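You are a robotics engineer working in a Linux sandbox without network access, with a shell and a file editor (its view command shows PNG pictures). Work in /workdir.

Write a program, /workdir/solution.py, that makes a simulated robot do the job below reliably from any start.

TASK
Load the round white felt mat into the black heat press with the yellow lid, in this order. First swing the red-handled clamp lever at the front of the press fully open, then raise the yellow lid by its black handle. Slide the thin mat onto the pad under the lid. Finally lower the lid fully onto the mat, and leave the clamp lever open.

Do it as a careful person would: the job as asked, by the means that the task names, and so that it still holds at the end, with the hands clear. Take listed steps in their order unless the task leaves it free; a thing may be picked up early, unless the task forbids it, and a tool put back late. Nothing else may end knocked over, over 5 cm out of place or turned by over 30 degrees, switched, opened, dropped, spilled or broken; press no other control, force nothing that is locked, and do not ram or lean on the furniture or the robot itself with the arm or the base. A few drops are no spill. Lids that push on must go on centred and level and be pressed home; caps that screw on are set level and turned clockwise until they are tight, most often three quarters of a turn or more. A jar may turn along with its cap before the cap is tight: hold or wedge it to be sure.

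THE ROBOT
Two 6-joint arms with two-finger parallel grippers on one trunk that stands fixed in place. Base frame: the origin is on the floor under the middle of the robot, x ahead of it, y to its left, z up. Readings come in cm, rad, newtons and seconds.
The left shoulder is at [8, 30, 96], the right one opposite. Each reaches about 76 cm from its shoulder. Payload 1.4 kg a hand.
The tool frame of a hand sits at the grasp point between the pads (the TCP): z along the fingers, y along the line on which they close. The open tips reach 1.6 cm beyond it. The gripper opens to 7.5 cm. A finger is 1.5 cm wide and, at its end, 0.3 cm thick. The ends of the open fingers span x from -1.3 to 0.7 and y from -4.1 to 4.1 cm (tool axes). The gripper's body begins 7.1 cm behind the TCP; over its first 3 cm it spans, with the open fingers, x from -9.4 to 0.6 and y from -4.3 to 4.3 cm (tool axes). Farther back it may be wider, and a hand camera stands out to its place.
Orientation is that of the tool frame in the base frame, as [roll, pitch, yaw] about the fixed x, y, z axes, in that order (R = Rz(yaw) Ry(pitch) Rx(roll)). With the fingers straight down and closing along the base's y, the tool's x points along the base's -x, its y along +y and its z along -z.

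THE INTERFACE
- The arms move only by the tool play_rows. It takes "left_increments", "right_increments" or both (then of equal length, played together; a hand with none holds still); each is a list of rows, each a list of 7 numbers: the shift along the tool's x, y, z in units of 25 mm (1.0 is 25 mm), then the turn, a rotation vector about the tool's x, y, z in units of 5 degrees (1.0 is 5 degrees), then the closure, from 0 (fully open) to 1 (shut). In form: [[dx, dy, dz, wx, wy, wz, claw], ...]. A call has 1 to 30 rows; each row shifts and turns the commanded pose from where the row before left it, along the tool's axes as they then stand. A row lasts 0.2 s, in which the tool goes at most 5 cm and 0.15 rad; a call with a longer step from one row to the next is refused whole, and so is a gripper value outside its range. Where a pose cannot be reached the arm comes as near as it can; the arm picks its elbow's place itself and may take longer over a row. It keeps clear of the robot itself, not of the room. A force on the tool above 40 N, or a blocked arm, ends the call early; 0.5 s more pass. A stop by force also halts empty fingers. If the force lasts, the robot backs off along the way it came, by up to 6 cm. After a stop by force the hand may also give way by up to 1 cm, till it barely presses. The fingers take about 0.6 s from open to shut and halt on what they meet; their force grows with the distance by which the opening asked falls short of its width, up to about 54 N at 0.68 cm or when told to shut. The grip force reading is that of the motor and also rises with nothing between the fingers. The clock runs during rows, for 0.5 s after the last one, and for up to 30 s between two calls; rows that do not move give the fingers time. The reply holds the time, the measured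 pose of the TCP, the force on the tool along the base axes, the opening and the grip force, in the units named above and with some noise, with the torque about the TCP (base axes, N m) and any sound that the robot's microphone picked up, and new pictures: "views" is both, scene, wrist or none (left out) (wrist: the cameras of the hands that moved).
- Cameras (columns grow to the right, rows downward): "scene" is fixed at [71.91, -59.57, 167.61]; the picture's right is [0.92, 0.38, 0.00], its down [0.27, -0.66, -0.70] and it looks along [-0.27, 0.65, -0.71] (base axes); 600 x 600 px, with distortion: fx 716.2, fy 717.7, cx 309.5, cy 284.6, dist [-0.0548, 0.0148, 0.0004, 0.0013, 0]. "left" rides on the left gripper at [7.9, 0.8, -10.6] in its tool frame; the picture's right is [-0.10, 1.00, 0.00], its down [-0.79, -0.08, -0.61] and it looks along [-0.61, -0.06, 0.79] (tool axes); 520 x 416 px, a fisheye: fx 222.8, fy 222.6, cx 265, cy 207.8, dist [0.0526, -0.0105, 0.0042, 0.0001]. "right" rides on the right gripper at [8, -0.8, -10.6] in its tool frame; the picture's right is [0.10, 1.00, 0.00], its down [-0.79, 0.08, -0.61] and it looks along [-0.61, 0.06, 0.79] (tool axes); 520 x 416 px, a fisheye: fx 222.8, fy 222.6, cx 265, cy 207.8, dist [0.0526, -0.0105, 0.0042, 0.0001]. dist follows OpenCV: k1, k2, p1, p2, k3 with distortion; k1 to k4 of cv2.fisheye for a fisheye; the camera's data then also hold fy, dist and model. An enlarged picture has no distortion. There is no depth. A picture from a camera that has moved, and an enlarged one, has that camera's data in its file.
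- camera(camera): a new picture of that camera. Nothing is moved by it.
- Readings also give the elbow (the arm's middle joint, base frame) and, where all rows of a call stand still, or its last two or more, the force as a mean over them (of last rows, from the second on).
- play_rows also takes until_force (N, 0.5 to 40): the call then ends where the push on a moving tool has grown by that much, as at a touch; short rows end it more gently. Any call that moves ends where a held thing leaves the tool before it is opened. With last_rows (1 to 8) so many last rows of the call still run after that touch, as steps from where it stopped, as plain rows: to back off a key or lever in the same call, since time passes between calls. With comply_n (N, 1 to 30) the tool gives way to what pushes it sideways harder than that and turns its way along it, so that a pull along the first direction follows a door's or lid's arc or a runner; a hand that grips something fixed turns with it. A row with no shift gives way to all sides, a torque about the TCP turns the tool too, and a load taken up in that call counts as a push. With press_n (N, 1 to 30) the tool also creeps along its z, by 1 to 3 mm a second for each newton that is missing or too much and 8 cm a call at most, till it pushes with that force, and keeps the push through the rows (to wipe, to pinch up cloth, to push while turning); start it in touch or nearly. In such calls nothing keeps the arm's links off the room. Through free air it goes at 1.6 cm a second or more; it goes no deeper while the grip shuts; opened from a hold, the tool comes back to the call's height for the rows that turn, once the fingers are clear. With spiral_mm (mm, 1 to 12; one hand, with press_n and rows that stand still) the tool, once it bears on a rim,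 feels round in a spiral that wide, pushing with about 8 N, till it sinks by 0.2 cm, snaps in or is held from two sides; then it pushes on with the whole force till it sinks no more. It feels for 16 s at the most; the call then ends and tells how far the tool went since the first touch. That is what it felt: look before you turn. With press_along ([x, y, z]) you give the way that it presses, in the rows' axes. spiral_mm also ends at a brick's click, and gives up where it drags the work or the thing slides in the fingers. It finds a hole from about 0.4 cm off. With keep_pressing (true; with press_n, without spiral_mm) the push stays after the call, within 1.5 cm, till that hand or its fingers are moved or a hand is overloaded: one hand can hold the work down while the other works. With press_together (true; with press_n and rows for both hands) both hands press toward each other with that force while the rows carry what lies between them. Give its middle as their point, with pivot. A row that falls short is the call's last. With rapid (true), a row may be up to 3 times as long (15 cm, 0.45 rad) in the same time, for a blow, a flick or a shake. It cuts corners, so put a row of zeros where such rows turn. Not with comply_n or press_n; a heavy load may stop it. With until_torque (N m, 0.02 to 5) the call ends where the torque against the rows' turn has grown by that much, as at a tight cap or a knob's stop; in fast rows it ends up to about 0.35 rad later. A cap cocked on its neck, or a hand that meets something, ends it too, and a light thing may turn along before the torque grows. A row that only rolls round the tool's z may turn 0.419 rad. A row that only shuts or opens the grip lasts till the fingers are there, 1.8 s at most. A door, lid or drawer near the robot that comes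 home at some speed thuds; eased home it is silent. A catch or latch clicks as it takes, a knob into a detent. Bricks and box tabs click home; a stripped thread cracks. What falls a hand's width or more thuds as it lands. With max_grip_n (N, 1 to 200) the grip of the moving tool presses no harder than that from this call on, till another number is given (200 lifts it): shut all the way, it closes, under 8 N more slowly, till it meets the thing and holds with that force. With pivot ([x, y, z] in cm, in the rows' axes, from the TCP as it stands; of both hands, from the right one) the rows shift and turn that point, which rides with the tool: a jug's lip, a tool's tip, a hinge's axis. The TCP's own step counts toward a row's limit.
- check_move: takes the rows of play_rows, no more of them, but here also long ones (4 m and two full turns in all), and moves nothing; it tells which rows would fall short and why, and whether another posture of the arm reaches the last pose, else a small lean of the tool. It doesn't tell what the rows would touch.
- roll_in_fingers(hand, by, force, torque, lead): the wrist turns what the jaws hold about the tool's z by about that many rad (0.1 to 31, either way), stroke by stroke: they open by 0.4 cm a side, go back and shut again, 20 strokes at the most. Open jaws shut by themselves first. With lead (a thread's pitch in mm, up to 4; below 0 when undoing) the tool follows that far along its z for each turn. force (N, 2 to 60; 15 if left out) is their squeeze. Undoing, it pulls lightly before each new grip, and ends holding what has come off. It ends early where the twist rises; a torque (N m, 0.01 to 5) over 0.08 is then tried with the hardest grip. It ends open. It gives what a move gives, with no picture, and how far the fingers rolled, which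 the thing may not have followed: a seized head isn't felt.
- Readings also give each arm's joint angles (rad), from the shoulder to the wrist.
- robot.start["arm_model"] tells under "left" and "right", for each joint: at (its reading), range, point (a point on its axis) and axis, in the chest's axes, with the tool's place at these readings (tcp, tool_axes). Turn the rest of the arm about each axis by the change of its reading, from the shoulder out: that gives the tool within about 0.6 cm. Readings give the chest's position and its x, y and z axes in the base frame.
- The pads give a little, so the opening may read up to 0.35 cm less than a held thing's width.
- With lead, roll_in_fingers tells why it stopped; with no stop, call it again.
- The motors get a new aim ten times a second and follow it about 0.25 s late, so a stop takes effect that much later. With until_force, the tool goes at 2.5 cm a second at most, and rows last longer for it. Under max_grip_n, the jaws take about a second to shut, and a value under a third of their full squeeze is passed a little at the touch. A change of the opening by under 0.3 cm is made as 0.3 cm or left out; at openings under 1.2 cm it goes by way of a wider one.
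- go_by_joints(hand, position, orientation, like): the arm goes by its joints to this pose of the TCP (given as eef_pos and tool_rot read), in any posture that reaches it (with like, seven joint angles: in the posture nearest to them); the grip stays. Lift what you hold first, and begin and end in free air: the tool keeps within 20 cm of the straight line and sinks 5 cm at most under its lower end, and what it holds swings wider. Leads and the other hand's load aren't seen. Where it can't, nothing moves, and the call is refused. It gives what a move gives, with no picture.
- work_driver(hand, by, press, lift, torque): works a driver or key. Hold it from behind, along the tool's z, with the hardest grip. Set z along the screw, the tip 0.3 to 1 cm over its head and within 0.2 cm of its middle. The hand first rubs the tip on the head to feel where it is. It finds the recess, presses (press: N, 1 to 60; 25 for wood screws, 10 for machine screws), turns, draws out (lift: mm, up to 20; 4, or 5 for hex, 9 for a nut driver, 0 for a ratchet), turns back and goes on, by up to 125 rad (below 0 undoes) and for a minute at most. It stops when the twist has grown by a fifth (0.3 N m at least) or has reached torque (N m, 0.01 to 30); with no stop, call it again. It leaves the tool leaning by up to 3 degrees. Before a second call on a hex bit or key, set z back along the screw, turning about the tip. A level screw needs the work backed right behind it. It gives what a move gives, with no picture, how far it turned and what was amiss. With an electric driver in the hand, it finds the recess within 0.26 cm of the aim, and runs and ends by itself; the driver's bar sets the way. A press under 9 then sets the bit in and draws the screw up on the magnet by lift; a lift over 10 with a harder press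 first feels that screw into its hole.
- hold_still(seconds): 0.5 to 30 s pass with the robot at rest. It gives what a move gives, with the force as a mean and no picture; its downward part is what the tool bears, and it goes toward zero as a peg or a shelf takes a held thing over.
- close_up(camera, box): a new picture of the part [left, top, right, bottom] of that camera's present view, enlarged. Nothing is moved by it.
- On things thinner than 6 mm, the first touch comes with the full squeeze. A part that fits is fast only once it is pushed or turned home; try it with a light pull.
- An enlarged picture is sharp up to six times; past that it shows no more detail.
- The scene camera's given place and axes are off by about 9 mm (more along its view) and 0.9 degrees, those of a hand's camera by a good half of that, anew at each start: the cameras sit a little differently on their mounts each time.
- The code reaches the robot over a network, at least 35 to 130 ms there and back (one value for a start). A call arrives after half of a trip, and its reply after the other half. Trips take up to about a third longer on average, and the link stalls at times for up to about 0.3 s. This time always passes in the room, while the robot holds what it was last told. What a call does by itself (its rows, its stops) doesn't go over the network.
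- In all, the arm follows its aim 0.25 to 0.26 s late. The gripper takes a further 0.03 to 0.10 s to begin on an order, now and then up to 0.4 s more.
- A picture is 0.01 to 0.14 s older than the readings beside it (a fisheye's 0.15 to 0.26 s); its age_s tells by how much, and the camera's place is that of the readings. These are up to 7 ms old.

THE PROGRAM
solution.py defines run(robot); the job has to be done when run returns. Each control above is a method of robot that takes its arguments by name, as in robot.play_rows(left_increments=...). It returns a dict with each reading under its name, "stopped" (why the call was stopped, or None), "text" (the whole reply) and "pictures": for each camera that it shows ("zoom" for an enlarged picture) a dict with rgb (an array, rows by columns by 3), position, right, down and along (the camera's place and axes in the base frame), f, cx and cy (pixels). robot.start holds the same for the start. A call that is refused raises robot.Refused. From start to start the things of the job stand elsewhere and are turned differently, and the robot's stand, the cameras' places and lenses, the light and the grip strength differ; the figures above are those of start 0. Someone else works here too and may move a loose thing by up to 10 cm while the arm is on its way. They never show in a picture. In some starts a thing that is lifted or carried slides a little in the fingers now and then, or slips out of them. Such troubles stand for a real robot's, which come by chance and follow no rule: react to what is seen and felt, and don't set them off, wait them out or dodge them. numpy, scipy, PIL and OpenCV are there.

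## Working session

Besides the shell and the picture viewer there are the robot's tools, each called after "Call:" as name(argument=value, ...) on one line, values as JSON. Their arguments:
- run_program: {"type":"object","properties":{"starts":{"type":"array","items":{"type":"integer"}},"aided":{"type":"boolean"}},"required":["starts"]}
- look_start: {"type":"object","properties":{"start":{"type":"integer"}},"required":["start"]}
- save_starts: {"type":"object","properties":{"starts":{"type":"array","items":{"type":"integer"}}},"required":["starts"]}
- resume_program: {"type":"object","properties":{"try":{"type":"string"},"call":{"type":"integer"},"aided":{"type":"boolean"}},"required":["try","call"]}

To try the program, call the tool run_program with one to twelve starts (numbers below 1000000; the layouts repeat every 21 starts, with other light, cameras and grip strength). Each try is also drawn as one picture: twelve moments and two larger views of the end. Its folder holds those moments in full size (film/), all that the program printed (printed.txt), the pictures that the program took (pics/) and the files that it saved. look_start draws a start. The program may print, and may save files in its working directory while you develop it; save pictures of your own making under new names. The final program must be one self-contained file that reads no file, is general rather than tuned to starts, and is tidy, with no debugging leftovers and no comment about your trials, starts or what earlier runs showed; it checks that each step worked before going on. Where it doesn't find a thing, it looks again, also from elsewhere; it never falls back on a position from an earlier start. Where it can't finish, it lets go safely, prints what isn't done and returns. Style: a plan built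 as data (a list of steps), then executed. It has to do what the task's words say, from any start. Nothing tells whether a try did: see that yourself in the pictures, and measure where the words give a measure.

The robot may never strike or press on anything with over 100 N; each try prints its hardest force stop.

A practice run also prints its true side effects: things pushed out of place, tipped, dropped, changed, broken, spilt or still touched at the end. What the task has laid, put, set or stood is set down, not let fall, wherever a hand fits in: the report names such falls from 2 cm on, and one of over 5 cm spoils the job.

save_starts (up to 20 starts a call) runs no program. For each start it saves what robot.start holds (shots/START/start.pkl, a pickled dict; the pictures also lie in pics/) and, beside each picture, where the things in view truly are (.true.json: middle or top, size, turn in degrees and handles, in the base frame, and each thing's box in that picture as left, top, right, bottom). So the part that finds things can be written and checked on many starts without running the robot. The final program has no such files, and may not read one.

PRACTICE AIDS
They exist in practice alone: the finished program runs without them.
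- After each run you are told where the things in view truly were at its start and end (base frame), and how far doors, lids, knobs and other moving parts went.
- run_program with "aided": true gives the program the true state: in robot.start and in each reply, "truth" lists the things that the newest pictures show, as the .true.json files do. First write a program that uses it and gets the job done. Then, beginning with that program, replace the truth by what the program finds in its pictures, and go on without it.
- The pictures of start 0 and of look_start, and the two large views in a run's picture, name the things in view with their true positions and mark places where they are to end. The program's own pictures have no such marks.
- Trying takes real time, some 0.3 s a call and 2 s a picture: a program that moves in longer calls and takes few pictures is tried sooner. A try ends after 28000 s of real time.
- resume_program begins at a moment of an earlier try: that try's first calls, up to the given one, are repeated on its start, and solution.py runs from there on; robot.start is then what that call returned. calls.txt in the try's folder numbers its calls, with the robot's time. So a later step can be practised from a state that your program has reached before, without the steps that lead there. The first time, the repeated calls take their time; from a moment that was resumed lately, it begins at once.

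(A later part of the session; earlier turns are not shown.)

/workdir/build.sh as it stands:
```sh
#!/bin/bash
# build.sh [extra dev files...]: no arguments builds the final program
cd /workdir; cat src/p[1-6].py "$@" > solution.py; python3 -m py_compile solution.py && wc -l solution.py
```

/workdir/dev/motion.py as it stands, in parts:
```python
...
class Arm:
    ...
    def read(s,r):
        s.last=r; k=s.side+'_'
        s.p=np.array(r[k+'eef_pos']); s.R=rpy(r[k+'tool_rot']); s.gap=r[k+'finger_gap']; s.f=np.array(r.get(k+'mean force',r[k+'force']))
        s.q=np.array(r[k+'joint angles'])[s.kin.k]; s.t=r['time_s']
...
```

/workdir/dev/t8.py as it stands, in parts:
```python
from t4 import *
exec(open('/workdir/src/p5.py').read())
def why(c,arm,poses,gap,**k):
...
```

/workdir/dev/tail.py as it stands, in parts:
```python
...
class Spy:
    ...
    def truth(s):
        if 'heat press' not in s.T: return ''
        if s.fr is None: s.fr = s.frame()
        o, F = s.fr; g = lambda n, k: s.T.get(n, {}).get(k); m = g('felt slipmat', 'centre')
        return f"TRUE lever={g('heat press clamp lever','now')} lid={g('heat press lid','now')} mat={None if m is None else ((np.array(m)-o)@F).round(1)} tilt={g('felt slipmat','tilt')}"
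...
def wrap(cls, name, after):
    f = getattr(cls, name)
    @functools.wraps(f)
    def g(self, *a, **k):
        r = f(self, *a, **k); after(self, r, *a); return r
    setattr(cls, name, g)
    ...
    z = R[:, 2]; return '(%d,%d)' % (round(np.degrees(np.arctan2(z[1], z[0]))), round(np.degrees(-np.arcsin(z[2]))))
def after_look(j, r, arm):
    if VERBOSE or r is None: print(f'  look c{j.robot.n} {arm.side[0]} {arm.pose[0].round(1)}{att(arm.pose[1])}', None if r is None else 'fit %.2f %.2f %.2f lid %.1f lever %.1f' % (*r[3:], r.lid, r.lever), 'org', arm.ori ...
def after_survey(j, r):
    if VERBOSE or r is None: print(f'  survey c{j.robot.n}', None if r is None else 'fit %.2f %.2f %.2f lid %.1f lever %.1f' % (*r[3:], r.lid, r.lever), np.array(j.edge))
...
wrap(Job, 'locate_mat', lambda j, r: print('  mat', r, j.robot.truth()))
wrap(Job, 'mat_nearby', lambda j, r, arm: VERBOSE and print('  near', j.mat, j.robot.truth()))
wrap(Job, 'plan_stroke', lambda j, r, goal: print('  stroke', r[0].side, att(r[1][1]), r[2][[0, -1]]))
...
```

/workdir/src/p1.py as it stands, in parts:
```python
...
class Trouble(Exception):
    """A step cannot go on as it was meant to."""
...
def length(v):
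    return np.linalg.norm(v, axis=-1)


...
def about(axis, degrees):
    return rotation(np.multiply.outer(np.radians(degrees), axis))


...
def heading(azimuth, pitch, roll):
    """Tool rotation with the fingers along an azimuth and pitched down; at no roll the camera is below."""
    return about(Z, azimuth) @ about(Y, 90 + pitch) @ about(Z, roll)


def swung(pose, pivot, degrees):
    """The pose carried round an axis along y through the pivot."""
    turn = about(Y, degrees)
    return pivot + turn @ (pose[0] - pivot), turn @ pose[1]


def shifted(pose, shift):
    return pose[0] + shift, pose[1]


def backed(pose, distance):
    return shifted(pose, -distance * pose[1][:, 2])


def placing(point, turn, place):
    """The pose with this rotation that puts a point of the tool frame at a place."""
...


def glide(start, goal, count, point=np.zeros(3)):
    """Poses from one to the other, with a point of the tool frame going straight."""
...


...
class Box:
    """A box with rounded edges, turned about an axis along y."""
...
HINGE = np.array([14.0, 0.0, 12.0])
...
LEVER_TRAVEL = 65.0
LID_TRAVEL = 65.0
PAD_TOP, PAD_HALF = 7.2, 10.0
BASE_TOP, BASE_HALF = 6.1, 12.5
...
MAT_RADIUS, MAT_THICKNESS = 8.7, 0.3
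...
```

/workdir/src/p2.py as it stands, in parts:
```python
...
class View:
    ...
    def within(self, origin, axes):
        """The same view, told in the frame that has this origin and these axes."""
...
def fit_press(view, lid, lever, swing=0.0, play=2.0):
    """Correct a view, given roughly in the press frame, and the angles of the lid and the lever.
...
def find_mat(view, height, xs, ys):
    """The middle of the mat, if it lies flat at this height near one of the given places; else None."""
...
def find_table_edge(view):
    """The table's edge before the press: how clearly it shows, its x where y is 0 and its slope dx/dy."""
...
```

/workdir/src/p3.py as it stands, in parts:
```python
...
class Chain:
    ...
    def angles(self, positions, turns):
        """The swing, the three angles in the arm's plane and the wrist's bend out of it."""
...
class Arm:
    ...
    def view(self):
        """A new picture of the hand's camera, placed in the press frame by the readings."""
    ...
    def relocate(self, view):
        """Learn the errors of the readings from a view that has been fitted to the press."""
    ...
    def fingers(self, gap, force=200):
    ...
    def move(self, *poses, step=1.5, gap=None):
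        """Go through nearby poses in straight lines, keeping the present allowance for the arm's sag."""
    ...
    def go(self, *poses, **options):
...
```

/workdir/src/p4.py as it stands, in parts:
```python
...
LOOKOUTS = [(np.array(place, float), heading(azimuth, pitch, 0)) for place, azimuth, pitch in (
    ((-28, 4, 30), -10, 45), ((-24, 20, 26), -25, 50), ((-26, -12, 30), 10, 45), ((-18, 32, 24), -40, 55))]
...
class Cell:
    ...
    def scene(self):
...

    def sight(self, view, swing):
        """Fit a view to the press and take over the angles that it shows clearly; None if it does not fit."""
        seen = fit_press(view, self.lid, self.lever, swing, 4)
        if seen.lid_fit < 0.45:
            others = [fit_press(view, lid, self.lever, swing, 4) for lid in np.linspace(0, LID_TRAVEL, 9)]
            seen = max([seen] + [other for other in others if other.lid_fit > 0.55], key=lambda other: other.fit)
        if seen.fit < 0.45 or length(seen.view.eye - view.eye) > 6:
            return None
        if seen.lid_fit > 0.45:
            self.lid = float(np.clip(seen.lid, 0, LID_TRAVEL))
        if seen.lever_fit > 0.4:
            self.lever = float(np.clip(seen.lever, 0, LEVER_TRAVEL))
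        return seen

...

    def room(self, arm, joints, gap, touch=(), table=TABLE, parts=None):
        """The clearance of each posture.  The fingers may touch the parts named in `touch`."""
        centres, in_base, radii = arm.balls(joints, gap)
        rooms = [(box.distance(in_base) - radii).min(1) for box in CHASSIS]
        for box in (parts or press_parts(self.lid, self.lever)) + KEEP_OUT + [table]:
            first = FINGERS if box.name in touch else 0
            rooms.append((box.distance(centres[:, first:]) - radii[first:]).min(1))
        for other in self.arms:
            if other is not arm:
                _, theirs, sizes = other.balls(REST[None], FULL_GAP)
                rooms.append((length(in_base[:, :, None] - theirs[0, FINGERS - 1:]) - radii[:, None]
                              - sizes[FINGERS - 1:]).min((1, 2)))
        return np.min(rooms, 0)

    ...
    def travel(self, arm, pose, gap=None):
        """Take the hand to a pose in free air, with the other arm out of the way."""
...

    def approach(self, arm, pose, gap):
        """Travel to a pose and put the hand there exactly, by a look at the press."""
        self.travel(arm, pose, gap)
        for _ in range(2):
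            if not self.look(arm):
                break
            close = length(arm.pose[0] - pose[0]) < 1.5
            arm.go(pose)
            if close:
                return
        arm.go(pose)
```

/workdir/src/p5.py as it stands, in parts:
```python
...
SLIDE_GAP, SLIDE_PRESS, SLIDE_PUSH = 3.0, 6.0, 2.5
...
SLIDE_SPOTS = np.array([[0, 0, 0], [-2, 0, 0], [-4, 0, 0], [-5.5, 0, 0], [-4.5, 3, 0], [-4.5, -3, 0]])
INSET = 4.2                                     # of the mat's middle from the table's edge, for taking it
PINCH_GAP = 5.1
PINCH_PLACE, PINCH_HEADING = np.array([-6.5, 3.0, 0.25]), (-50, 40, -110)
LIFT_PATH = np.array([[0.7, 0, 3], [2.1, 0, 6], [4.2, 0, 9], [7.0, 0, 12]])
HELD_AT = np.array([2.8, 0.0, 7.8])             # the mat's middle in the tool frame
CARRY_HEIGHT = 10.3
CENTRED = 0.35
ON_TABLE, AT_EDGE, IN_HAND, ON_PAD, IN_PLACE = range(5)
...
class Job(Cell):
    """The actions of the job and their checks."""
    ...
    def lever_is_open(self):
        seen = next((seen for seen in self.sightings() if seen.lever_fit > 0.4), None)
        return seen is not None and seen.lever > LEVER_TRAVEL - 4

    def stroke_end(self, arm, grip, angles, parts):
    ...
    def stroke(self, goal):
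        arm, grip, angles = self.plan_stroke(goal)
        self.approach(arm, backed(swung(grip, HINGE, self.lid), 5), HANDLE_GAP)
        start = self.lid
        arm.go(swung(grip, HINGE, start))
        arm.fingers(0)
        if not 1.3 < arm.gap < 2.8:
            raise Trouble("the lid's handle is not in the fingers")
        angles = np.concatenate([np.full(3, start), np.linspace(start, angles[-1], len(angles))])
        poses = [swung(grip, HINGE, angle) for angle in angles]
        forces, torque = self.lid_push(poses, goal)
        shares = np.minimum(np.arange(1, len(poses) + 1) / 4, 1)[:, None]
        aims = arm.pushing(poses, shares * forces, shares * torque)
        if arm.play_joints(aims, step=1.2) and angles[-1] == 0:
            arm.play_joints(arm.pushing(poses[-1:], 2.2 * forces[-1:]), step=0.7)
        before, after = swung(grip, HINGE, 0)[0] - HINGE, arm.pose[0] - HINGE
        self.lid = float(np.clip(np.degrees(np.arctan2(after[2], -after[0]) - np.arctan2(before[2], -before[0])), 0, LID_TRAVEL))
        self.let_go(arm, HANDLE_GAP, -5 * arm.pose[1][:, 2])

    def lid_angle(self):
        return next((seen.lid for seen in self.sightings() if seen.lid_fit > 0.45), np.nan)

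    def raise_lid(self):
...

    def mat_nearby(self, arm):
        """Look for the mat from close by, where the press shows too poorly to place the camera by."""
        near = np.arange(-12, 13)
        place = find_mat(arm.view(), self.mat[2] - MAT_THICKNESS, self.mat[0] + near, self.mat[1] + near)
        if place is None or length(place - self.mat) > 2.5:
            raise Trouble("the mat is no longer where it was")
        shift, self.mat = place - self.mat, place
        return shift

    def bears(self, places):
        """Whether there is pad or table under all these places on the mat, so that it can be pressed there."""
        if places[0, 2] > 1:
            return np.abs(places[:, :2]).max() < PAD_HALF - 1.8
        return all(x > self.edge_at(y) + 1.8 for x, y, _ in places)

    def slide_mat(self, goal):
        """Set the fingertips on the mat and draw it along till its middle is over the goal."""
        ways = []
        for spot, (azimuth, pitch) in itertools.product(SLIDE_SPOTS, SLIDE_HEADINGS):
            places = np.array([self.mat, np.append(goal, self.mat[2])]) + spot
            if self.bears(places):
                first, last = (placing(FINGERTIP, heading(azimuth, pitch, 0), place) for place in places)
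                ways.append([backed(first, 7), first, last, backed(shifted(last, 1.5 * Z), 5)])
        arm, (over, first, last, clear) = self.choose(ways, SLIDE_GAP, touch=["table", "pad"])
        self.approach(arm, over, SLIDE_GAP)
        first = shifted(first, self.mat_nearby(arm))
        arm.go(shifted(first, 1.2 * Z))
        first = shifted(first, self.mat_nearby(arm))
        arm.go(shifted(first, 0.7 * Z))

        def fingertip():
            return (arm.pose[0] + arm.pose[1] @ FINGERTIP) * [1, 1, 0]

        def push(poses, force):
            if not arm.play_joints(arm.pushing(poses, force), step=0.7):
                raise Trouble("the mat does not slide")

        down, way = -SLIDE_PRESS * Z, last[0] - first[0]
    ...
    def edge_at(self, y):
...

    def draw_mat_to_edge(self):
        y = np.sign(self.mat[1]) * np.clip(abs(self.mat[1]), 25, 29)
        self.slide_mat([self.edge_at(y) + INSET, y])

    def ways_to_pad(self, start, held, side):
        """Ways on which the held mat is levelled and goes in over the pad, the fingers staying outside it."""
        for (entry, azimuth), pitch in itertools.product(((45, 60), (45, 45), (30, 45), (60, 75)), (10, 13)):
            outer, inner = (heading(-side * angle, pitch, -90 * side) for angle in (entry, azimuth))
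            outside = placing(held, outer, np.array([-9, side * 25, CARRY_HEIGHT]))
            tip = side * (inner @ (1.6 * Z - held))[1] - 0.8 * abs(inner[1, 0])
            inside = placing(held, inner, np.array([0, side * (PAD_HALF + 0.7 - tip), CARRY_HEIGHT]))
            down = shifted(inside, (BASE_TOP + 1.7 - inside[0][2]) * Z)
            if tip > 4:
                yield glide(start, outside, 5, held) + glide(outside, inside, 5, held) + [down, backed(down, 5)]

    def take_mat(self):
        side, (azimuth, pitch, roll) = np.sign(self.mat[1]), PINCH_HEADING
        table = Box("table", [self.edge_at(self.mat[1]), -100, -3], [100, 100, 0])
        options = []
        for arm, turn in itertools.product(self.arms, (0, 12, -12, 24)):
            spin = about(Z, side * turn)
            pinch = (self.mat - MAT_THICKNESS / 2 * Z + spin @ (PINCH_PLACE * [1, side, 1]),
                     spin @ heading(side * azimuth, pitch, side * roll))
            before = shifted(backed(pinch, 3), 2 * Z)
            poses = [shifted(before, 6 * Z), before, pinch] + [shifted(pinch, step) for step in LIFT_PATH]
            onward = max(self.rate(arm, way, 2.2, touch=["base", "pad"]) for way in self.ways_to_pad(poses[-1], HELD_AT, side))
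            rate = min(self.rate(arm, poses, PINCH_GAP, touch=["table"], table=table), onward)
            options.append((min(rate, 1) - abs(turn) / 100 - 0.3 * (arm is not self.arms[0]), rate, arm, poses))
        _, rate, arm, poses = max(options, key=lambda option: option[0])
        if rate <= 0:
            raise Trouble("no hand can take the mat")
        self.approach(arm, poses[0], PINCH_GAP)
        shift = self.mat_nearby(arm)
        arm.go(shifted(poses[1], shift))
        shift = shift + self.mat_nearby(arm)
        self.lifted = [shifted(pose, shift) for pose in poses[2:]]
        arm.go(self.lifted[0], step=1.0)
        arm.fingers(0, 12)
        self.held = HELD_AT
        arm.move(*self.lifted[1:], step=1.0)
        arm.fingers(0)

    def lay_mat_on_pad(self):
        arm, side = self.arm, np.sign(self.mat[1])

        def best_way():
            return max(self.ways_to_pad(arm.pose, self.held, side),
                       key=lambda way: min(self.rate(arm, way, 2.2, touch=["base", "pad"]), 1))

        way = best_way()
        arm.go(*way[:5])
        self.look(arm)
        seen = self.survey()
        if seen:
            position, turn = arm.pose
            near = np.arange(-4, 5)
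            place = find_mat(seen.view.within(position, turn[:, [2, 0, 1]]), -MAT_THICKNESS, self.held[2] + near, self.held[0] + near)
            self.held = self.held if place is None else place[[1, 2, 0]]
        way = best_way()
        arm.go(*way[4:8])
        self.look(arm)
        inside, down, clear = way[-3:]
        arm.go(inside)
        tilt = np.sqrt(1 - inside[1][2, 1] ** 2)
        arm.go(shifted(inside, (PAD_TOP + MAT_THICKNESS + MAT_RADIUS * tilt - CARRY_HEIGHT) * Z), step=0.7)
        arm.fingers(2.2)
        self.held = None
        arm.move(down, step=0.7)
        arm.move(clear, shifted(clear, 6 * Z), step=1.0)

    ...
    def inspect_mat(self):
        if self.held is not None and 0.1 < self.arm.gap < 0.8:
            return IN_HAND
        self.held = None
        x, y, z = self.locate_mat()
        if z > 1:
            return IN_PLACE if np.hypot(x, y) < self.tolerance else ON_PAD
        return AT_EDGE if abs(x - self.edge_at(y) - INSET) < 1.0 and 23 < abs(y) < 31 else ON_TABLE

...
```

```bash
cd /workdir; python3 - <<'E'
s=open('src/p4.py').read()
a=s.index('    def sight(self, view, swing):'); b=s.index('    def room(self')
s=s[:a]+'''    def sight(self, view, swing, measure):
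        """Fit a view to the press; None if it does not fit.  With `measure` the lid and the lever are fitted too."""
        seen = fit_press(view, self.lid, self.lever, swing, 4 if measure else 0.05)
        if measure and seen.lid_fit < 0.5:
            others = [fit_press(view, lid, self.lever, swing, 4) for lid in np.linspace(0, LID_TRAVEL, 9)]
            seen = max([seen] + [other for other in others if other.lid_fit > 0.55], key=lambda other: other.fit)
        return seen if seen.fit > 0.42 and length(seen.view.eye - view.eye) < 6 else None

    def survey(self, measure=False):
        seen = self.sight(self.scene().within(*self.frame), 1.5, measure)
        if seen:
            self.edge = max(self.edge, find_table_edge(seen.view))
        return seen

    def look(self, arm, measure=False):
        seen = self.sight(arm.view(), 9, measure)
        if seen and not measure:
            arm.relocate(seen.view)
        return seen

    def sightings(self, measure=False):
        """Fitted views of the press, first from where the cameras are and then from other places."""
        looks = [lambda: self.look(self.arm, measure), lambda: self.survey(measure)]
        for pose in [None] + LOOKOUTS:
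            if pose is not None:
                if self.rate(self.arm, [pose], self.arm.gap) < 1:
                    continue
                self.travel(self.arm, pose)
            yield from filter(None, (look() for look in (looks[::-1] if measure else looks)))

'''+s[b:]
a=s.index('    def approach(self')
s=s[:a]+'''    def approach(self, arm, pose, gap):
        """Travel to a pose and put the hand there exactly, by a look at the press; returns what it saw."""
        self.travel(arm, pose, gap)
        for _ in range(2):
            seen = self.look(arm)
            close = length(arm.pose[0] - pose[0]) < 1.5
            arm.go(pose)
            if seen and close:
                break
        return seen.view if seen else arm.view()
'''
open('src/p4.py','w').write(s)

s=open('src/p5.py').read()
s=s.replace('''        seen = next((seen for seen in self.sightings() if seen.lever_fit > 0.4), None)
        return seen is not None and seen.lever > LEVER_TRAVEL - 4
''','''        for seen in self.sightings(measure=True):
            if seen.lever_fit > 0.4:
                self.lever = float(np.clip(seen.lever, 0, LEVER_TRAVEL))
                return self.lever > LEVER_TRAVEL - 4
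        return False
''')
s=s.replace('''        return next((seen.lid for seen in self.sightings() if seen.lid_fit > 0.45), np.nan)
''','''        for seen in self.sightings(measure=True):
            if seen.lid_fit > 0.5:
                self.lid = float(np.clip(seen.lid, 0, LID_TRAVEL))
                return self.lid
        raise Trouble("the lid is not to be seen")
''')
s=s.replace('''        start = self.lid
        arm.go(swung(grip, HINGE, start))''','''        arm.go(swung(grip, HINGE, self.lid))''')
s=s.replace('''        angles = np.concatenate([np.full(3, start), np.linspace(start, angles[-1], len(angles))])
        poses = [swung(grip, HINGE, angle) for angle in angles]
''','''        poses = [swung(grip, HINGE, angle) for angle in [self.lid] * 3 + list(angles)]
''')
a=s.index('    def mat_nearby(self'); b=s.index('    def bears(self')
s=s[:a]+'''    def mat_nearby(self, view):
        """How far the mat lies, in this view, from where it was last seen."""
        near = np.arange(-12, 13)
        place = find_mat(view, self.mat[2] - MAT_THICKNESS, self.mat[0] + near, self.mat[1] + near)
        if place is None or length(place - self.mat) > 2.5:
            raise Trouble("the mat is no longer where it was")
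        return place - self.mat

'''+s[b:]
s=s.replace('''        self.approach(arm, over, SLIDE_GAP)
        first = shifted(first, self.mat_nearby(arm))
        arm.go(shifted(first, 1.2 * Z))
        first = shifted(first, self.mat_nearby(arm))
        arm.go(shifted(first, 0.7 * Z))
''','''        first = shifted(first, self.mat_nearby(self.approach(arm, over, SLIDE_GAP)))
        arm.go(shifted(first, 1.0 * Z))
        self.mat_nearby(arm.view())
''')
a=s.index('    def draw_mat_to_edge(self'); b=s.index('    def lay_mat_on_pad(self')
s=s[:a]+'''    def ways_to_pad(self, start, held, side):
        """Ways on which the held mat is levelled and goes in over the pad, the fingers staying outside it."""
        for pitch, (entry, azimuth) in itertools.product((12, 15), ((30, 45), (20, 45), (25, 55), (20, 35), (35, 65))):
            outer, inner = (heading(-side * angle, pitch, -90 * side) for angle in (entry, azimuth))
            outside = placing(held, outer, np.array([-9, side * 23, CARRY_HEIGHT]))
            tip = side * (inner @ (1.6 * Z - held))[1] - 0.8 * abs(inner[1, 0])
            inside = placing(held, inner, np.array([0, side * (PAD_HALF + 0.7 - max(tip, 3.5)), CARRY_HEIGHT]))
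            down = shifted(inside, (BASE_TOP + 1.8 - inside[0][2]) * Z)
            yield glide(start, outside, 5, held) + glide(outside, inside, 5, held) + [down, backed(down, 5)]

    def best_way_to_pad(self, arm, start, held, side):
        rated = [(min(self.rate(arm, way, RELEASE_GAP, touch=["base", "pad"]), 1.5), way)
                 for way in self.ways_to_pad(start, held, side)]
        return max(rated, key=lambda entry: entry[0])

    def best_pinch(self, mat):
        """The rating, the arm and the poses for taking a mat that hangs over the table's edge at this place."""
        side, options = np.sign(mat[1]), []
        table = Box("table", [self.edge_at(mat[1]), -100, -3], [100, 100, 0])
        for arm, pitch, turn in itertools.product(self.arms, (40, 46), (0, 10, 20)):
            hand = heading(side * (turn - 50), pitch, -110 * side)
            upper_tip = np.array([0, 1.25 * np.sign(hand[2, 1]), 1.6])
            pinch = placing(upper_tip, hand, mat - about(Z, side * (turn - 20)) @ X * (MAT_RADIUS - PINCH_DEPTH))
            before = shifted(backed(pinch, 3), 2 * Z)
            poses = [shifted(before, 6 * Z), before, pinch] + [shifted(pinch, step) for step in LIFT_PATH]
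            rate = self.rate(arm, poses, PINCH_GAP, touch=["table"], table=table)
            if rate > 0:
                rate = min(rate, self.best_way_to_pad(arm, poses[-1], HELD_AT, side)[0], 1.0)
            options.append((rate, arm, poses))
        return max(options, key=lambda option: option[0])

    def draw_mat_to_edge(self):
        places = [np.array([self.edge_at(y) + INSET, y, MAT_THICKNESS]) for y in np.sign(self.mat[1]) * np.array([24, 23, 26, 29])]
        self.slide_mat(max(places, key=lambda place: self.best_pinch(place)[0])[:2])

    def take_mat(self):
        rate, arm, poses = self.best_pinch(self.mat)
        self.mat_nearby(self.approach(arm, poses[0], PINCH_GAP))
        arm.go(poses[1])
        shift = self.mat_nearby(arm.view())
        self.lifted = [shifted(pose, shift) for pose in poses[2:]]
        arm.go(self.lifted[0], step=1.0)
        arm.fingers(0, 12)
        self.held = HELD_AT
        arm.move(*self.lifted[1:], step=1.0)
        arm.fingers(0)

'''+s[b:]
s=s.replace('''        def best_way():
            return max(self.ways_to_pad(arm.pose, self.held, side),
                       key=lambda way: min(self.rate(arm, way, 2.2, touch=["base", "pad"]), 1))

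''','''        def best_way():
            rate, way = self.best_way_to_pad(arm, arm.pose, self.held, side)
            if rate <= 0:
                raise Trouble("the hand cannot bring the mat to the pad")
            return way

''')
s=s.replace("arm.fingers(2.2)","arm.fingers(RELEASE_GAP)")
s=s.replace('''PINCH_GAP = 5.1
PINCH_PLACE, PINCH_HEADING = np.array([-6.5, 3.0, 0.25]), (-50, 40, -110)
''','''PINCH_GAP, RELEASE_GAP = 5.1, 2.2
PINCH_DEPTH = 3.6                               # of the upper fingertip within the mat's rim
''')
s=s.replace("INSET = 4.2 ","INSET = 3.9 ")
s=s.replace('''        return AT_EDGE if abs(x - self.edge_at(y) - INSET) < 1.0 and 23 < abs(y) < 31 else ON_TABLE''','''        overhangs = abs(x - self.edge_at(y) - INSET) < 1.0 and abs(y) > BASE_HALF + MAT_RADIUS + 0.5
        return AT_EDGE if overhangs and self.best_pinch(self.mat)[0] > 0 else ON_TABLE''')
s=s.replace("CARRY_HEIGHT = 10.3","CARRY_HEIGHT = 10.6")
open('src/p5.py','w').write(s)
s=open('dev/tail.py').read()
s=s.replace("def after_look(j, r, arm):","def after_look(j, r, arm, *k):").replace("def after_survey(j, r):","def after_survey(j, r, *k):")
s=s.replace("print('  near', j.mat, j.robot.truth())","print('  near', j.mat + r, j.robot.truth())")
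s+='''
def resume(job):
    robot = job.robot; o, F = FRAME
    job.frame = np.array(o, float), np.array(F, float)
    T = robot.T; job.lid = T['heat press lid']['now']; job.lever = 65.
    if 'heat press' not in T: robot.fr = job.frame
    for a in job.arms:
        a.origin, a.axes = job.frame; a.asked_gap = a.gap
        if MOUNTS.get(a.side): a.mount = tuple(np.array(x) for x in MOUNTS[a.side]); a.mount_fit = 1
    job.look(job.arm); job.survey()
c45 = np.sqrt(.5); F45 = [[c45, -c45, 0], [c45, c45, 0], [0, 0, 1]]
FR = {'A': ([67.18, -7.82, 80], F45), 'B': ([70.7, -4.25, 80], F45), 'C': ([67.18, -0.72, 80], F45), 'D': ([52, -53, 80], np.eye(3))}
MOUNTS = {}
wrap(Job, 'fold_arms', lambda j, r: None)
_lp = Job.press_is_located
wrap(Job, 'lid_angle', lambda j, r: pickle.dump({a.side: [x.tolist() for x in a.mount] for a in j.arms}, open('mounts.pkl', 'wb')))
'''
open('dev/tail.py','w').write(s)
E
./build.sh dev/tail.py
```

```text
1268 solution.py
```

Call:
run_program(starts=[9], aided=true)

```text
start 9: the program ran to its end; ended at 320 s after 242 calls; force stops 0; side effects: none; picture: runs/025_start9/film.png
truly, at the start (base frame, cm): heat press clamp lever middle [37.6, -53.0, 95.8], turned to -0.0 degrees (shut 0.0, open 65.0); heat press lid middle [51.9, -53.0, 89.9], turned to -0.0 degrees (shut 0.0, open 65.0); felt slipmat middle [49.1, -27.2, 80.1], turned 89.0 degrees; heat press pad top [52.0, -53.0, 87.2], turned -90.0 degrees; heat press switch middle [36.8, -62.5, 83.1], turned to -18.0 degrees (shut -18.0, open 18.0); heat press temperature knob middle [37.0, -57.5, 83.7], turned to -0.0 degrees (shut -135.0, open 135.0); sprung clamp tongue middle [39.5, -53.0, 90.0], slid to 0.22 (shut 0.0, open 0.5); sponge middle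 [32.0, 54.8, 92.6]; side plate middle [54.0, 57.8, 92.0], turned 90.0 degrees; heat press middle [55.0, -53.0, 88.0], turned -90.0 degrees; board wiper middle [48.0, -10.0, 81.5], turned 90.0 degrees; top tea unit drawer middle [54.9, 67.5, 78.7], slid to 0.0 (shut 0.0, open 47.5); side plate middle [75.0, 57.8, 92.0], turned 90.0 degrees; slice of bread middle [75.1, 57.8, 92.3]
truly, at the end (base frame, cm): heat press clamp lever middle [30.5, -53.0, 89.3], turned to 65.0 degrees (shut 0.0, open 65.0); heat press lid middle [51.9, -53.0, 89.9], turned to 0.1 degrees (shut 0.0, open 65.0); felt slipmat middle [52.9, -52.7, 87.3], turned 88.0 degrees; heat press pad top [52.0, -53.0, 87.2], turned -90.0 degrees; sponge middle [32.0, 54.8, 92.6]; sprung clamp tongue middle [39.5, -53.0, 90.3], slid to -0.0 (shut 0.0, open 0.5); heat press temperature knob middle [37.0, -57.5, 83.7], turned to 0.0 degrees (shut -135.0, open 135.0); board wiper middle [48.0, -10.0, 81.5], turned 90.0 degrees; heat press switch middle [36.8, -62.5, 83.1], turned to -18.0 degrees (shut -18.0, open 18.0); side plate middle [54.0, 57.8, 92.0], turned 90.0 degrees; desk fan vanes middle [66.3, -23.0, 106.5], turned to 0.0 degrees (shut 0.0, open 180.0); desk fan speed dial middle [63.5, -23.0, 84.7], turned to 0.0 degrees (shut 0.0, open 120.0); heat press middle [55.0, -53.0, 88.0], turned -90.0 degrees
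truly, parts that move: heat press clamp lever turns from 0 (shut) to 65 (open) degrees: -0 at the start, -0 to 65 on the way, 65 at the end; heat press lid turns from 0 (shut) to 65 (open) degrees: -0 at the start, -0 to 55.4 on the way, 0.1 at the end; heat press switch turns from -18 (shut) to 18 (open) degrees: -18 at the start, -18 to -18 on the way, -18 at the end; heat press temperature knob turns from -135 (shut) to 135 (open) degrees: -0 at the start, -0 to -0 on the way, 0 at the end; sprung clamp tongue slides from 0 (shut) to 5 (open) mm: 2.2 at the start, -0 to 2.2 on the way, -0 at the end; top tea unit drawer slides from 0 (shut) to 475 (open) mm: 0 at the start, 0 to 0 on the way, 0 at the end; desk fan vanes turns from 0 (shut) to 180 (open) degrees: 0 at the start, 0 to 0 on the way, 0 at the end; desk fan speed dial turns from 0 (shut) to 120 (open) degrees: 0 at the start, 0 to 0 on the way, 0 at the end
 check centre_mat False lid=54.5 lever=65.0 TRUE lever=65.0 lid=54.8 mat=[1.3 2.3 7.3] tilt=0
  look c193 r [-7.2  6.8 12.9](-20,45) None org [ 52.1 -52.3  80.7] tw [-3.  -2.2  4.2]
  survey c194 fit 0.68 0.81 0.66 lid 54.5 lever 65.0 [  1.71 -21.5    0.  ]
  look c196 r [-27.8   4.5  30.3](-13,46) fit 0.47 0.44 0.86 lid 54.5 lever 65.0 org [ 52.1 -52.7  79.9] tw [-1.1 -1.8  4.8]
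  mat [1.18 2.26 7.5 ] TRUE lever=65.0 lid=54.8 mat=[1.3 2.3 7.3] tilt=0
slide the mat to the middle of the pad
  look c198 r [-9.9  4.3 14.4](-18,45) fit 0.47 0.08 0.00 lid 54.5 lever 65.0 org [ 52.2 -52.7  79.9] tw [-2.  -1.   5.1]
  near [1.08 2.27 7.5 ] TRUE lever=65.0 lid=54.8 mat=[1.3 2.3 7.3] tilt=0
  near [0.98 2.24 7.5 ] TRUE lever=65.0 lid=54.8 mat=[1.3 2.3 7.3] tilt=0
  -> c212 t=270.4 Fmax=11 lid=54.5 held=None
  look c213 r [-9.4  0.9 14. ](-19,44) fit 0.46 0.36 0.00 lid 54.5 lever 65.0 org [ 52.5 -52.5  80.3] tw [-2.2 -2.3  4.4]
  mat [-0.2   0.12  7.5 ] TRUE lever=65.0 lid=54.4 mat=[0.9 0.3 7.3] tilt=0
  survey c214 fit 0.68 0.86 0.50 lid 52.8 lever 66.8 [  1.71 -21.5    0.  ]
  check lid_is_down False lid=52.8 lever=65.0 TRUE lever=65.0 lid=54.4 mat=[0.9 0.3 7.3] tilt=0
lower the lid
  stroke right (-60,-10) [52.84  9.61]
  look c217 r [-0.  11.1 31.7](-65,17) fit 0.80 0.94 0.00 lid 52.8 lever 65.0 org [ 52.6 -52.7  80.7] tw [-0.6 -0.5  7.7]
  fingers c224 (0,) gap 2.13 at [ 2.51  6.33 30.61]
  fingers c227 (5.2,) gap 5.24 at [-7.53  6.44 17.35]
  -> c228 t=298.6 Fmax=10 lid=8.9 held=None
  survey c229 fit 0.78 0.88 0.56 lid 10.9 lever 65.1 [  1.71 -21.5    0.  ]
  check lid_is_down False lid=10.9 lever=65.0 TRUE lever=65.0 lid=11.2 mat=[0.9 0.3 7.3] tilt=0
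lower the lid
  stroke right (-60,0) [10.95  0.  ]
  look c231 r [-8.8 10.5 17.7](-59,5) fit 0.62 0.69 0.00 lid 10.9 lever 65.0 org [ 52.1 -52.5  80.3] tw [-2.1 -1.7  5. ]
  fingers c235 (0,) gap 2.16 at [-6.93  5.9  17.57]
  fingers c239 (5.2,) gap 5.24 at [-7.76  5.8  13.31]
  -> c240 t=313.6 Fmax=7 lid=0.0 held=None
  survey c241 fit 0.81 0.83 0.56 lid -0.6 lever 65.9 [  1.71 -21.5    0.  ]
  check lid_is_down True lid=0.0 lever=65.0 TRUE lever=65.0 lid=0.1 mat=[0.9 0.3 7.3] tilt=0
  check arms_are_folded False lid=0.0 lever=65.0 TRUE lever=65.0 lid=0.1 mat=[0.9 0.3 7.3] tilt=0
take the hands away
  -> c242 t=320.1 Fmax=1 lid=0.0 held=None
  check arms_are_folded True lid=0.0 lever=65.0 TRUE lever=65.0 lid=0.1 mat=[0.9 0.3 7.3] tilt=0
done: the mat lies on the pad, the lid is down and the clamp lever is open
```

```bash
cd /workdir; sed -n 14,200p runs/025_start9/printed.txt | cut -c1-170 | head -90; ls runs/025_start9/pics | grep png | tr '\n' ' '
```

```text
  fingers c21 (5.2,) gap 5.18 at [-24.8   -0.07  10.02]
  -> c22 t=37.9 Fmax=11 lid=0.0 held=None
  survey c23 fit 0.82 0.83 0.59 lid -0.7 lever 65.7 [  1.68 -21.6   -0.  ]
  check lever_is_open True lid=0.0 lever=65.0 TRUE lever=65.0 lid=-0.0 mat=[-2.9 25.8  0.1] tilt=0
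  survey c24 fit 0.82 0.83 0.59 lid -0.7 lever 65.7 [  1.68 -21.6   -0.  ]
  check lid_is_up False lid=0.0 lever=65.0 TRUE lever=65.0 lid=-0.0 mat=[-2.9 25.8  0.1] tilt=0
raise the lid
  stroke right (-60,0) [ 0.   50.75]
  look c27 r [-9.9  9.7 13.7](-60,2) fit 0.61 0.76 0.28 lid 0.0 lever 65.0 org [ 51.9 -52.2  79.7] tw [-1.9 -1.3  4.3]
  fingers c36 (0,) gap 2.07 at [-7.6   5.86 13.53]
  fingers c39 (5.2,) gap 5.18 at [ 0.2   5.97 29.56]
  -> c40 t=67.8 Fmax=26 lid=48.7 held=None
  survey c41 fit 0.75 0.93 0.53 lid 45.9 lever 64.9 [  1.71 -21.5    0.  ]
  check lid_is_up False lid=45.9 lever=65.0 TRUE lever=65.0 lid=46.6 mat=[-2.9 25.8  0.1] tilt=0
raise the lid
  stroke right (-60,-10) [45.92 58.  ]
  look c43 r [-1.9 11.9 29.1](-62,13) fit 0.81 0.90 0.00 lid 45.9 lever 65.0 org [ 52.1 -53.1  80.7] tw [-1.3 -0.8  4.8]
  look c47 r [-2.  10.5 30.2](-61,14) fit 0.85 0.86 0.00 lid 45.9 lever 65.0 org [ 52.1 -52.9  80.5] tw [-1.4 -1.   4.3]
  fingers c56 (0,) gap 2.1 at [ 0.4   6.46 28.79]
  fingers c59 (5.2,) gap 5.21 at [ 3.2   6.68 30.93]
  -> c60 t=89.5 Fmax=31 lid=55.7 held=None
  survey c61 fit 0.69 0.81 0.56 lid 54.5 lever 65.5 [  1.71 -21.5    0.  ]
  check lid_is_up True lid=54.5 lever=65.0 TRUE lever=65.0 lid=55.4 mat=[-2.9 25.8  0.1] tilt=0
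  look c62 r [ 1.4 10.7 32. ](-67,19) fit 0.71 0.86 0.00 lid 54.5 lever 65.0 org [ 52.3 -52.6  80.7] tw [-1.6 -1.   4.6]
  survey c63 fit 0.69 0.80 0.56 lid 54.5 lever 65.0 [  1.71 -21.5    0.  ]
  look c65 r [-27.5   4.   31.3](-12,44) fit 0.58 0.68 0.86 lid 54.5 lever 65.0 org [ 51.9 -52.7  79.6] tw [-0.9 -1.3  4.8]
  mat [-2.73 25.86  0.3 ] TRUE lever=65.0 lid=55.4 mat=[-2.9 25.8  0.1] tilt=0
draw the mat to the table's edge
  look c67 r [-6.3 25.7  8.6](6,68) fit 0.72 0.30 0.00 lid 54.5 lever 65.0 org [ 52.5 -52.4  79.7] tw [-2.6 -1.6  4.5]
  near [-2.77 25.7   0.3 ] TRUE lever=65.0 lid=55.4 mat=[-2.9 25.8  0.1] tilt=0
  near [-2.93 25.34  0.3 ] TRUE lever=65.0 lid=55.4 mat=[-2.9 25.8  0.1] tilt=0
  -> c81 t=123.8 Fmax=8 lid=54.5 held=None
  look c82 r [-18.9  24.1   7.8](0,68) fit 0.61 0.00 0.00 lid 54.5 lever 65.0 org [ 52.  -52.5  80.1] tw [-2.6 -1.6  4.6]
  mat [-17.1   23.95   0.3 ] TRUE lever=65.0 lid=55.4 mat=[-17.4  24.3   0.1] tilt=0
take the mat
  look c84 r [-25.5  27.8   9.4](-49,40) fit 0.73 0.42 0.00 lid 54.5 lever 65.0 org [ 52.6 -51.6  80.9] tw [-1.4 -2.1  6.4]
  near [-17.25  23.71   0.3 ] TRUE lever=65.0 lid=55.4 mat=[-17.4  24.3   0.1] tilt=0
  near [-17.48  23.59   0.3 ] TRUE lever=65.0 lid=55.4 mat=[-17.4  24.3   0.1] tilt=0
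  fingers c95 (0, 12) gap 2.3 at [-23.72  26.33   0.64]
  fingers c97 (0,) gap 0.22 at [-16.96  26.4   11.85]
  -> c97 t=144.2 Fmax=6 lid=54.5 held=[2.8 0.  7.8]
lay the mat on the pad
  look c100 r [-13.4  28.7  13.3](-21,11) fit 0.62 0.45 0.00 lid 54.5 lever 65.0 org [ 50.7 -52.1  79.9] tw [-0.5 -1.3  5.4]
  survey c101 fit 0.70 0.82 0.56 lid 54.5 lever 65.0 [  1.71 -21.5    0.  ]
  look c107 r [-11.2  16.7  12.7](-39,16) fit 0.66 0.89 0.00 lid 54.5 lever 65.0 org [ 52.3 -52.6  79.5] tw [-1.4 -1.8  3.6]
  fingers c115 (2.2,) gap 2.21 at [-5.65 10.62 11.27]
  -> c117 t=166.7 Fmax=8 lid=54.5 held=None
  look c118 r [-9.9 13.6 12.6](-44,13) fit 0.57 0.83 0.00 lid 54.5 lever 65.0 org [ 52.8 -52.2  80.8] tw [ 0.7 -2.7  5.1]
  mat [-0.98  8.56  7.5 ] TRUE lever=65.0 lid=55.1 mat=[0.5 7.9 7.3] tilt=0
slide the mat to the middle of the pad
  look c120 r [-10.6   9.9  12.4](-40,36) None org [ 52.8 -52.2  80.8] tw [ 0.7 -2.7  5.1]
  look c122 r [-10.5   9.8  13.1](-40,36) None org [ 52.8 -52.2  80.8] tw [ 0.7 -2.7  5.1]
trouble: the mat is no longer where it was
  check centre_mat False lid=54.5 lever=65.0 TRUE lever=65.0 lid=55.1 mat=[0.5 7.9 7.3] tilt=0
  look c127 r [-10.5   9.9  13.1](-40,36) None org [ 52.8 -52.2  80.8] tw [ 0.7 -2.7  5.1]
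  survey c128 fit 0.70 0.83 0.62 lid 54.5 lever 65.0 [  1.71 -21.5    0.  ]
  look c130 r [-27.8   4.   29.4](-10,46) None org [ 52.8 -52.2  80.8] tw [ 0.7 -2.7  5.1]
  survey c131 fit 0.69 0.83 0.66 lid 54.5 lever 65.0 [  1.71 -21.5    0.  ]
  look c133 r [-24.   20.1  25.9](-25,50) None org [ 52.8 -52.2  80.8] tw [ 0.7 -2.7  5.1]
  survey c134 fit 0.70 0.84 0.62 lid 54.5 lever 65.0 [  1.71 -21.5    0.  ]
  look c136 r [-17.9  32.5  25.4](-33,59) fit 0.52 0.40 0.75 lid 54.5 lever 65.0 org [ 52.7 -52.5  79.2] tw [-2.7  1.   5.4]
  mat [0.34 7.97 7.5 ] TRUE lever=65.0 lid=55.1 mat=[0.5 7.9 7.3] tilt=0
slide the mat to the middle of the pad
  look c138 r [-9.3 11.6 14.3](-40,45) None org [ 52.7 -52.5  79.2] tw [-2.7  1.   5.4]
  look c143 r [-9.4 11.7 14. ](-39,45) None org [ 52.7 -52.5  79.2] tw [-2.7  1.   5.4]
  near [0.44 6.8  7.5 ] TRUE lever=65.0 lid=55.1 mat=[0.5 7.9 7.3] tilt=0
trouble: the mat is no longer where it was
  check centre_mat False lid=54.5 lever=65.0 TRUE lever=65.0 lid=55.1 mat=[0.5 7.9 7.3] tilt=0
  look c151 r [-7.2  8.9 12.9](-40,45) None org [ 52.7 -52.5  79.2] tw [-2.7  1.   5.4]
  survey c152 fit 0.70 0.84 0.66 lid 54.5 lever 65.0 [  1.71 -21.5    0.  ]
  look c154 r [-27.9   3.9  29.5](-10,45) None org [ 52.7 -52.5  79.2] tw [-2.7  1.   5.4]
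  survey c155 fit 0.69 0.82 0.66 lid 54.5 lever 65.0 [  1.71 -21.5    0.  ]
  look c157 r [-23.5  20.4  25.4](-25,49) fit 0.48 0.27 0.50 lid 54.5 lever 65.0 org [ 52.2 -52.8  79.8] tw [-1.9 -0.1  4.8]
  mat [0.37 7.92 7.5 ] TRUE lever=65.0 lid=55.1 mat=[0.5 7.9 7.3] tilt=0
slide the mat to the middle of the pad
  look c159 r [-9.3 11.8 14.4](-39,45) None org [ 52.2 -52.8  79.8] tw [-1.9 -0.1  4.8]
  look c161 r [-9.5 11.4 14. ](-40,45) None org [ 52.2 -52.8  79.8] tw [-1.9 -0.1  4.8]
  near [0.27 7.63 7.5 ] TRUE lever=65.0 lid=55.1 mat=[0.5 7.9 7.3] tilt=0
  near [0.3  7.62 7.5 ] TRUE lever=65.0 lid=55.1 mat=[0.5 7.9 7.3] tilt=0
  -> c177 t=235.3 Fmax=12 lid=54.5 held=None
  look c178 r [-8.1  1.9 13.5](-38,43) fit 0.42 0.60 0.00 lid 54.5 lever 65.0 org [ 52.1 -52.3  80.7] tw [-3.  -2.2  4.2]
  mat [0.28 2.45 7.5 ] TRUE lever=65.0 lid=54.8 mat=[1.3 2.3 7.3] tilt=0
slide the mat to the middle of the pad
  look c180 r [-9.3  7.3 13.9](-20,45) None org [ 52.1 -52.3  80.7] tw [-3.  -2.2  4.2]
  look c182 r [-9.5  7.3 14. ](-21,45) None org [ 52.1 -52.3  80.7] tw [-3.  -2.2  4.2]
  near [0.34 2.48 7.5 ] TRUE lever=65.0 lid=54.8 mat=[1.3 2.3 7.3] tilt=0
trouble: the mat is no longer where it was
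  check centre_mat False lid=54.5 lever=65.0 TRUE lever=65.0 lid=54.8 mat=[1.3 2.3 7.3] tilt=0
  look c193 r [-7.2  6.8 12.9](-20,45) None org [ 52.1 -52.3  80.7] tw [-3.  -2.2  4.2]
  survey c194 fit 0.68 0.81 0.66 lid 54.5 lever 65.0 [  1.71 -21.5    0.  ]
000_left.png 000_right.png 000_scene.png 003_right.png 005_left.png 006_scene.png 007_right.png 008_scene.png 011_right.png 028_scene.png 029_scene.png 033_right.png 050_scene.png 052_right.png 057_right.png 073_scene.png 074_right.png 075_scene.png 078_right.png 081_right.png 087_right.png 098_right.png 101_right.png 109_right.png 119_right.png 120_scene.png 126_right.png 139_right.png 141_right.png 143_right.png 145_right.png 149_right.png 150_scene.png 152_right.png 153_scene.png 155_right.png 156_scene.png 158_right.png 160_right.png 166_right.png 168_right.png 171_right.png 174_right.png 175_scene.png 177_right.png 178_scene.png 180_right.png 182_right.png 184_right.png 186_right.png 193_right.png 203_right.png 205_right.png 207_right.png 209_right.png 215_right.png 219_right.png 220_scene.png 222_right.png 224_right.png 230_right.png 240_right.png 241_scene.png 244_right.png 257_scene.png 259_right.png 269_scene.png 
```

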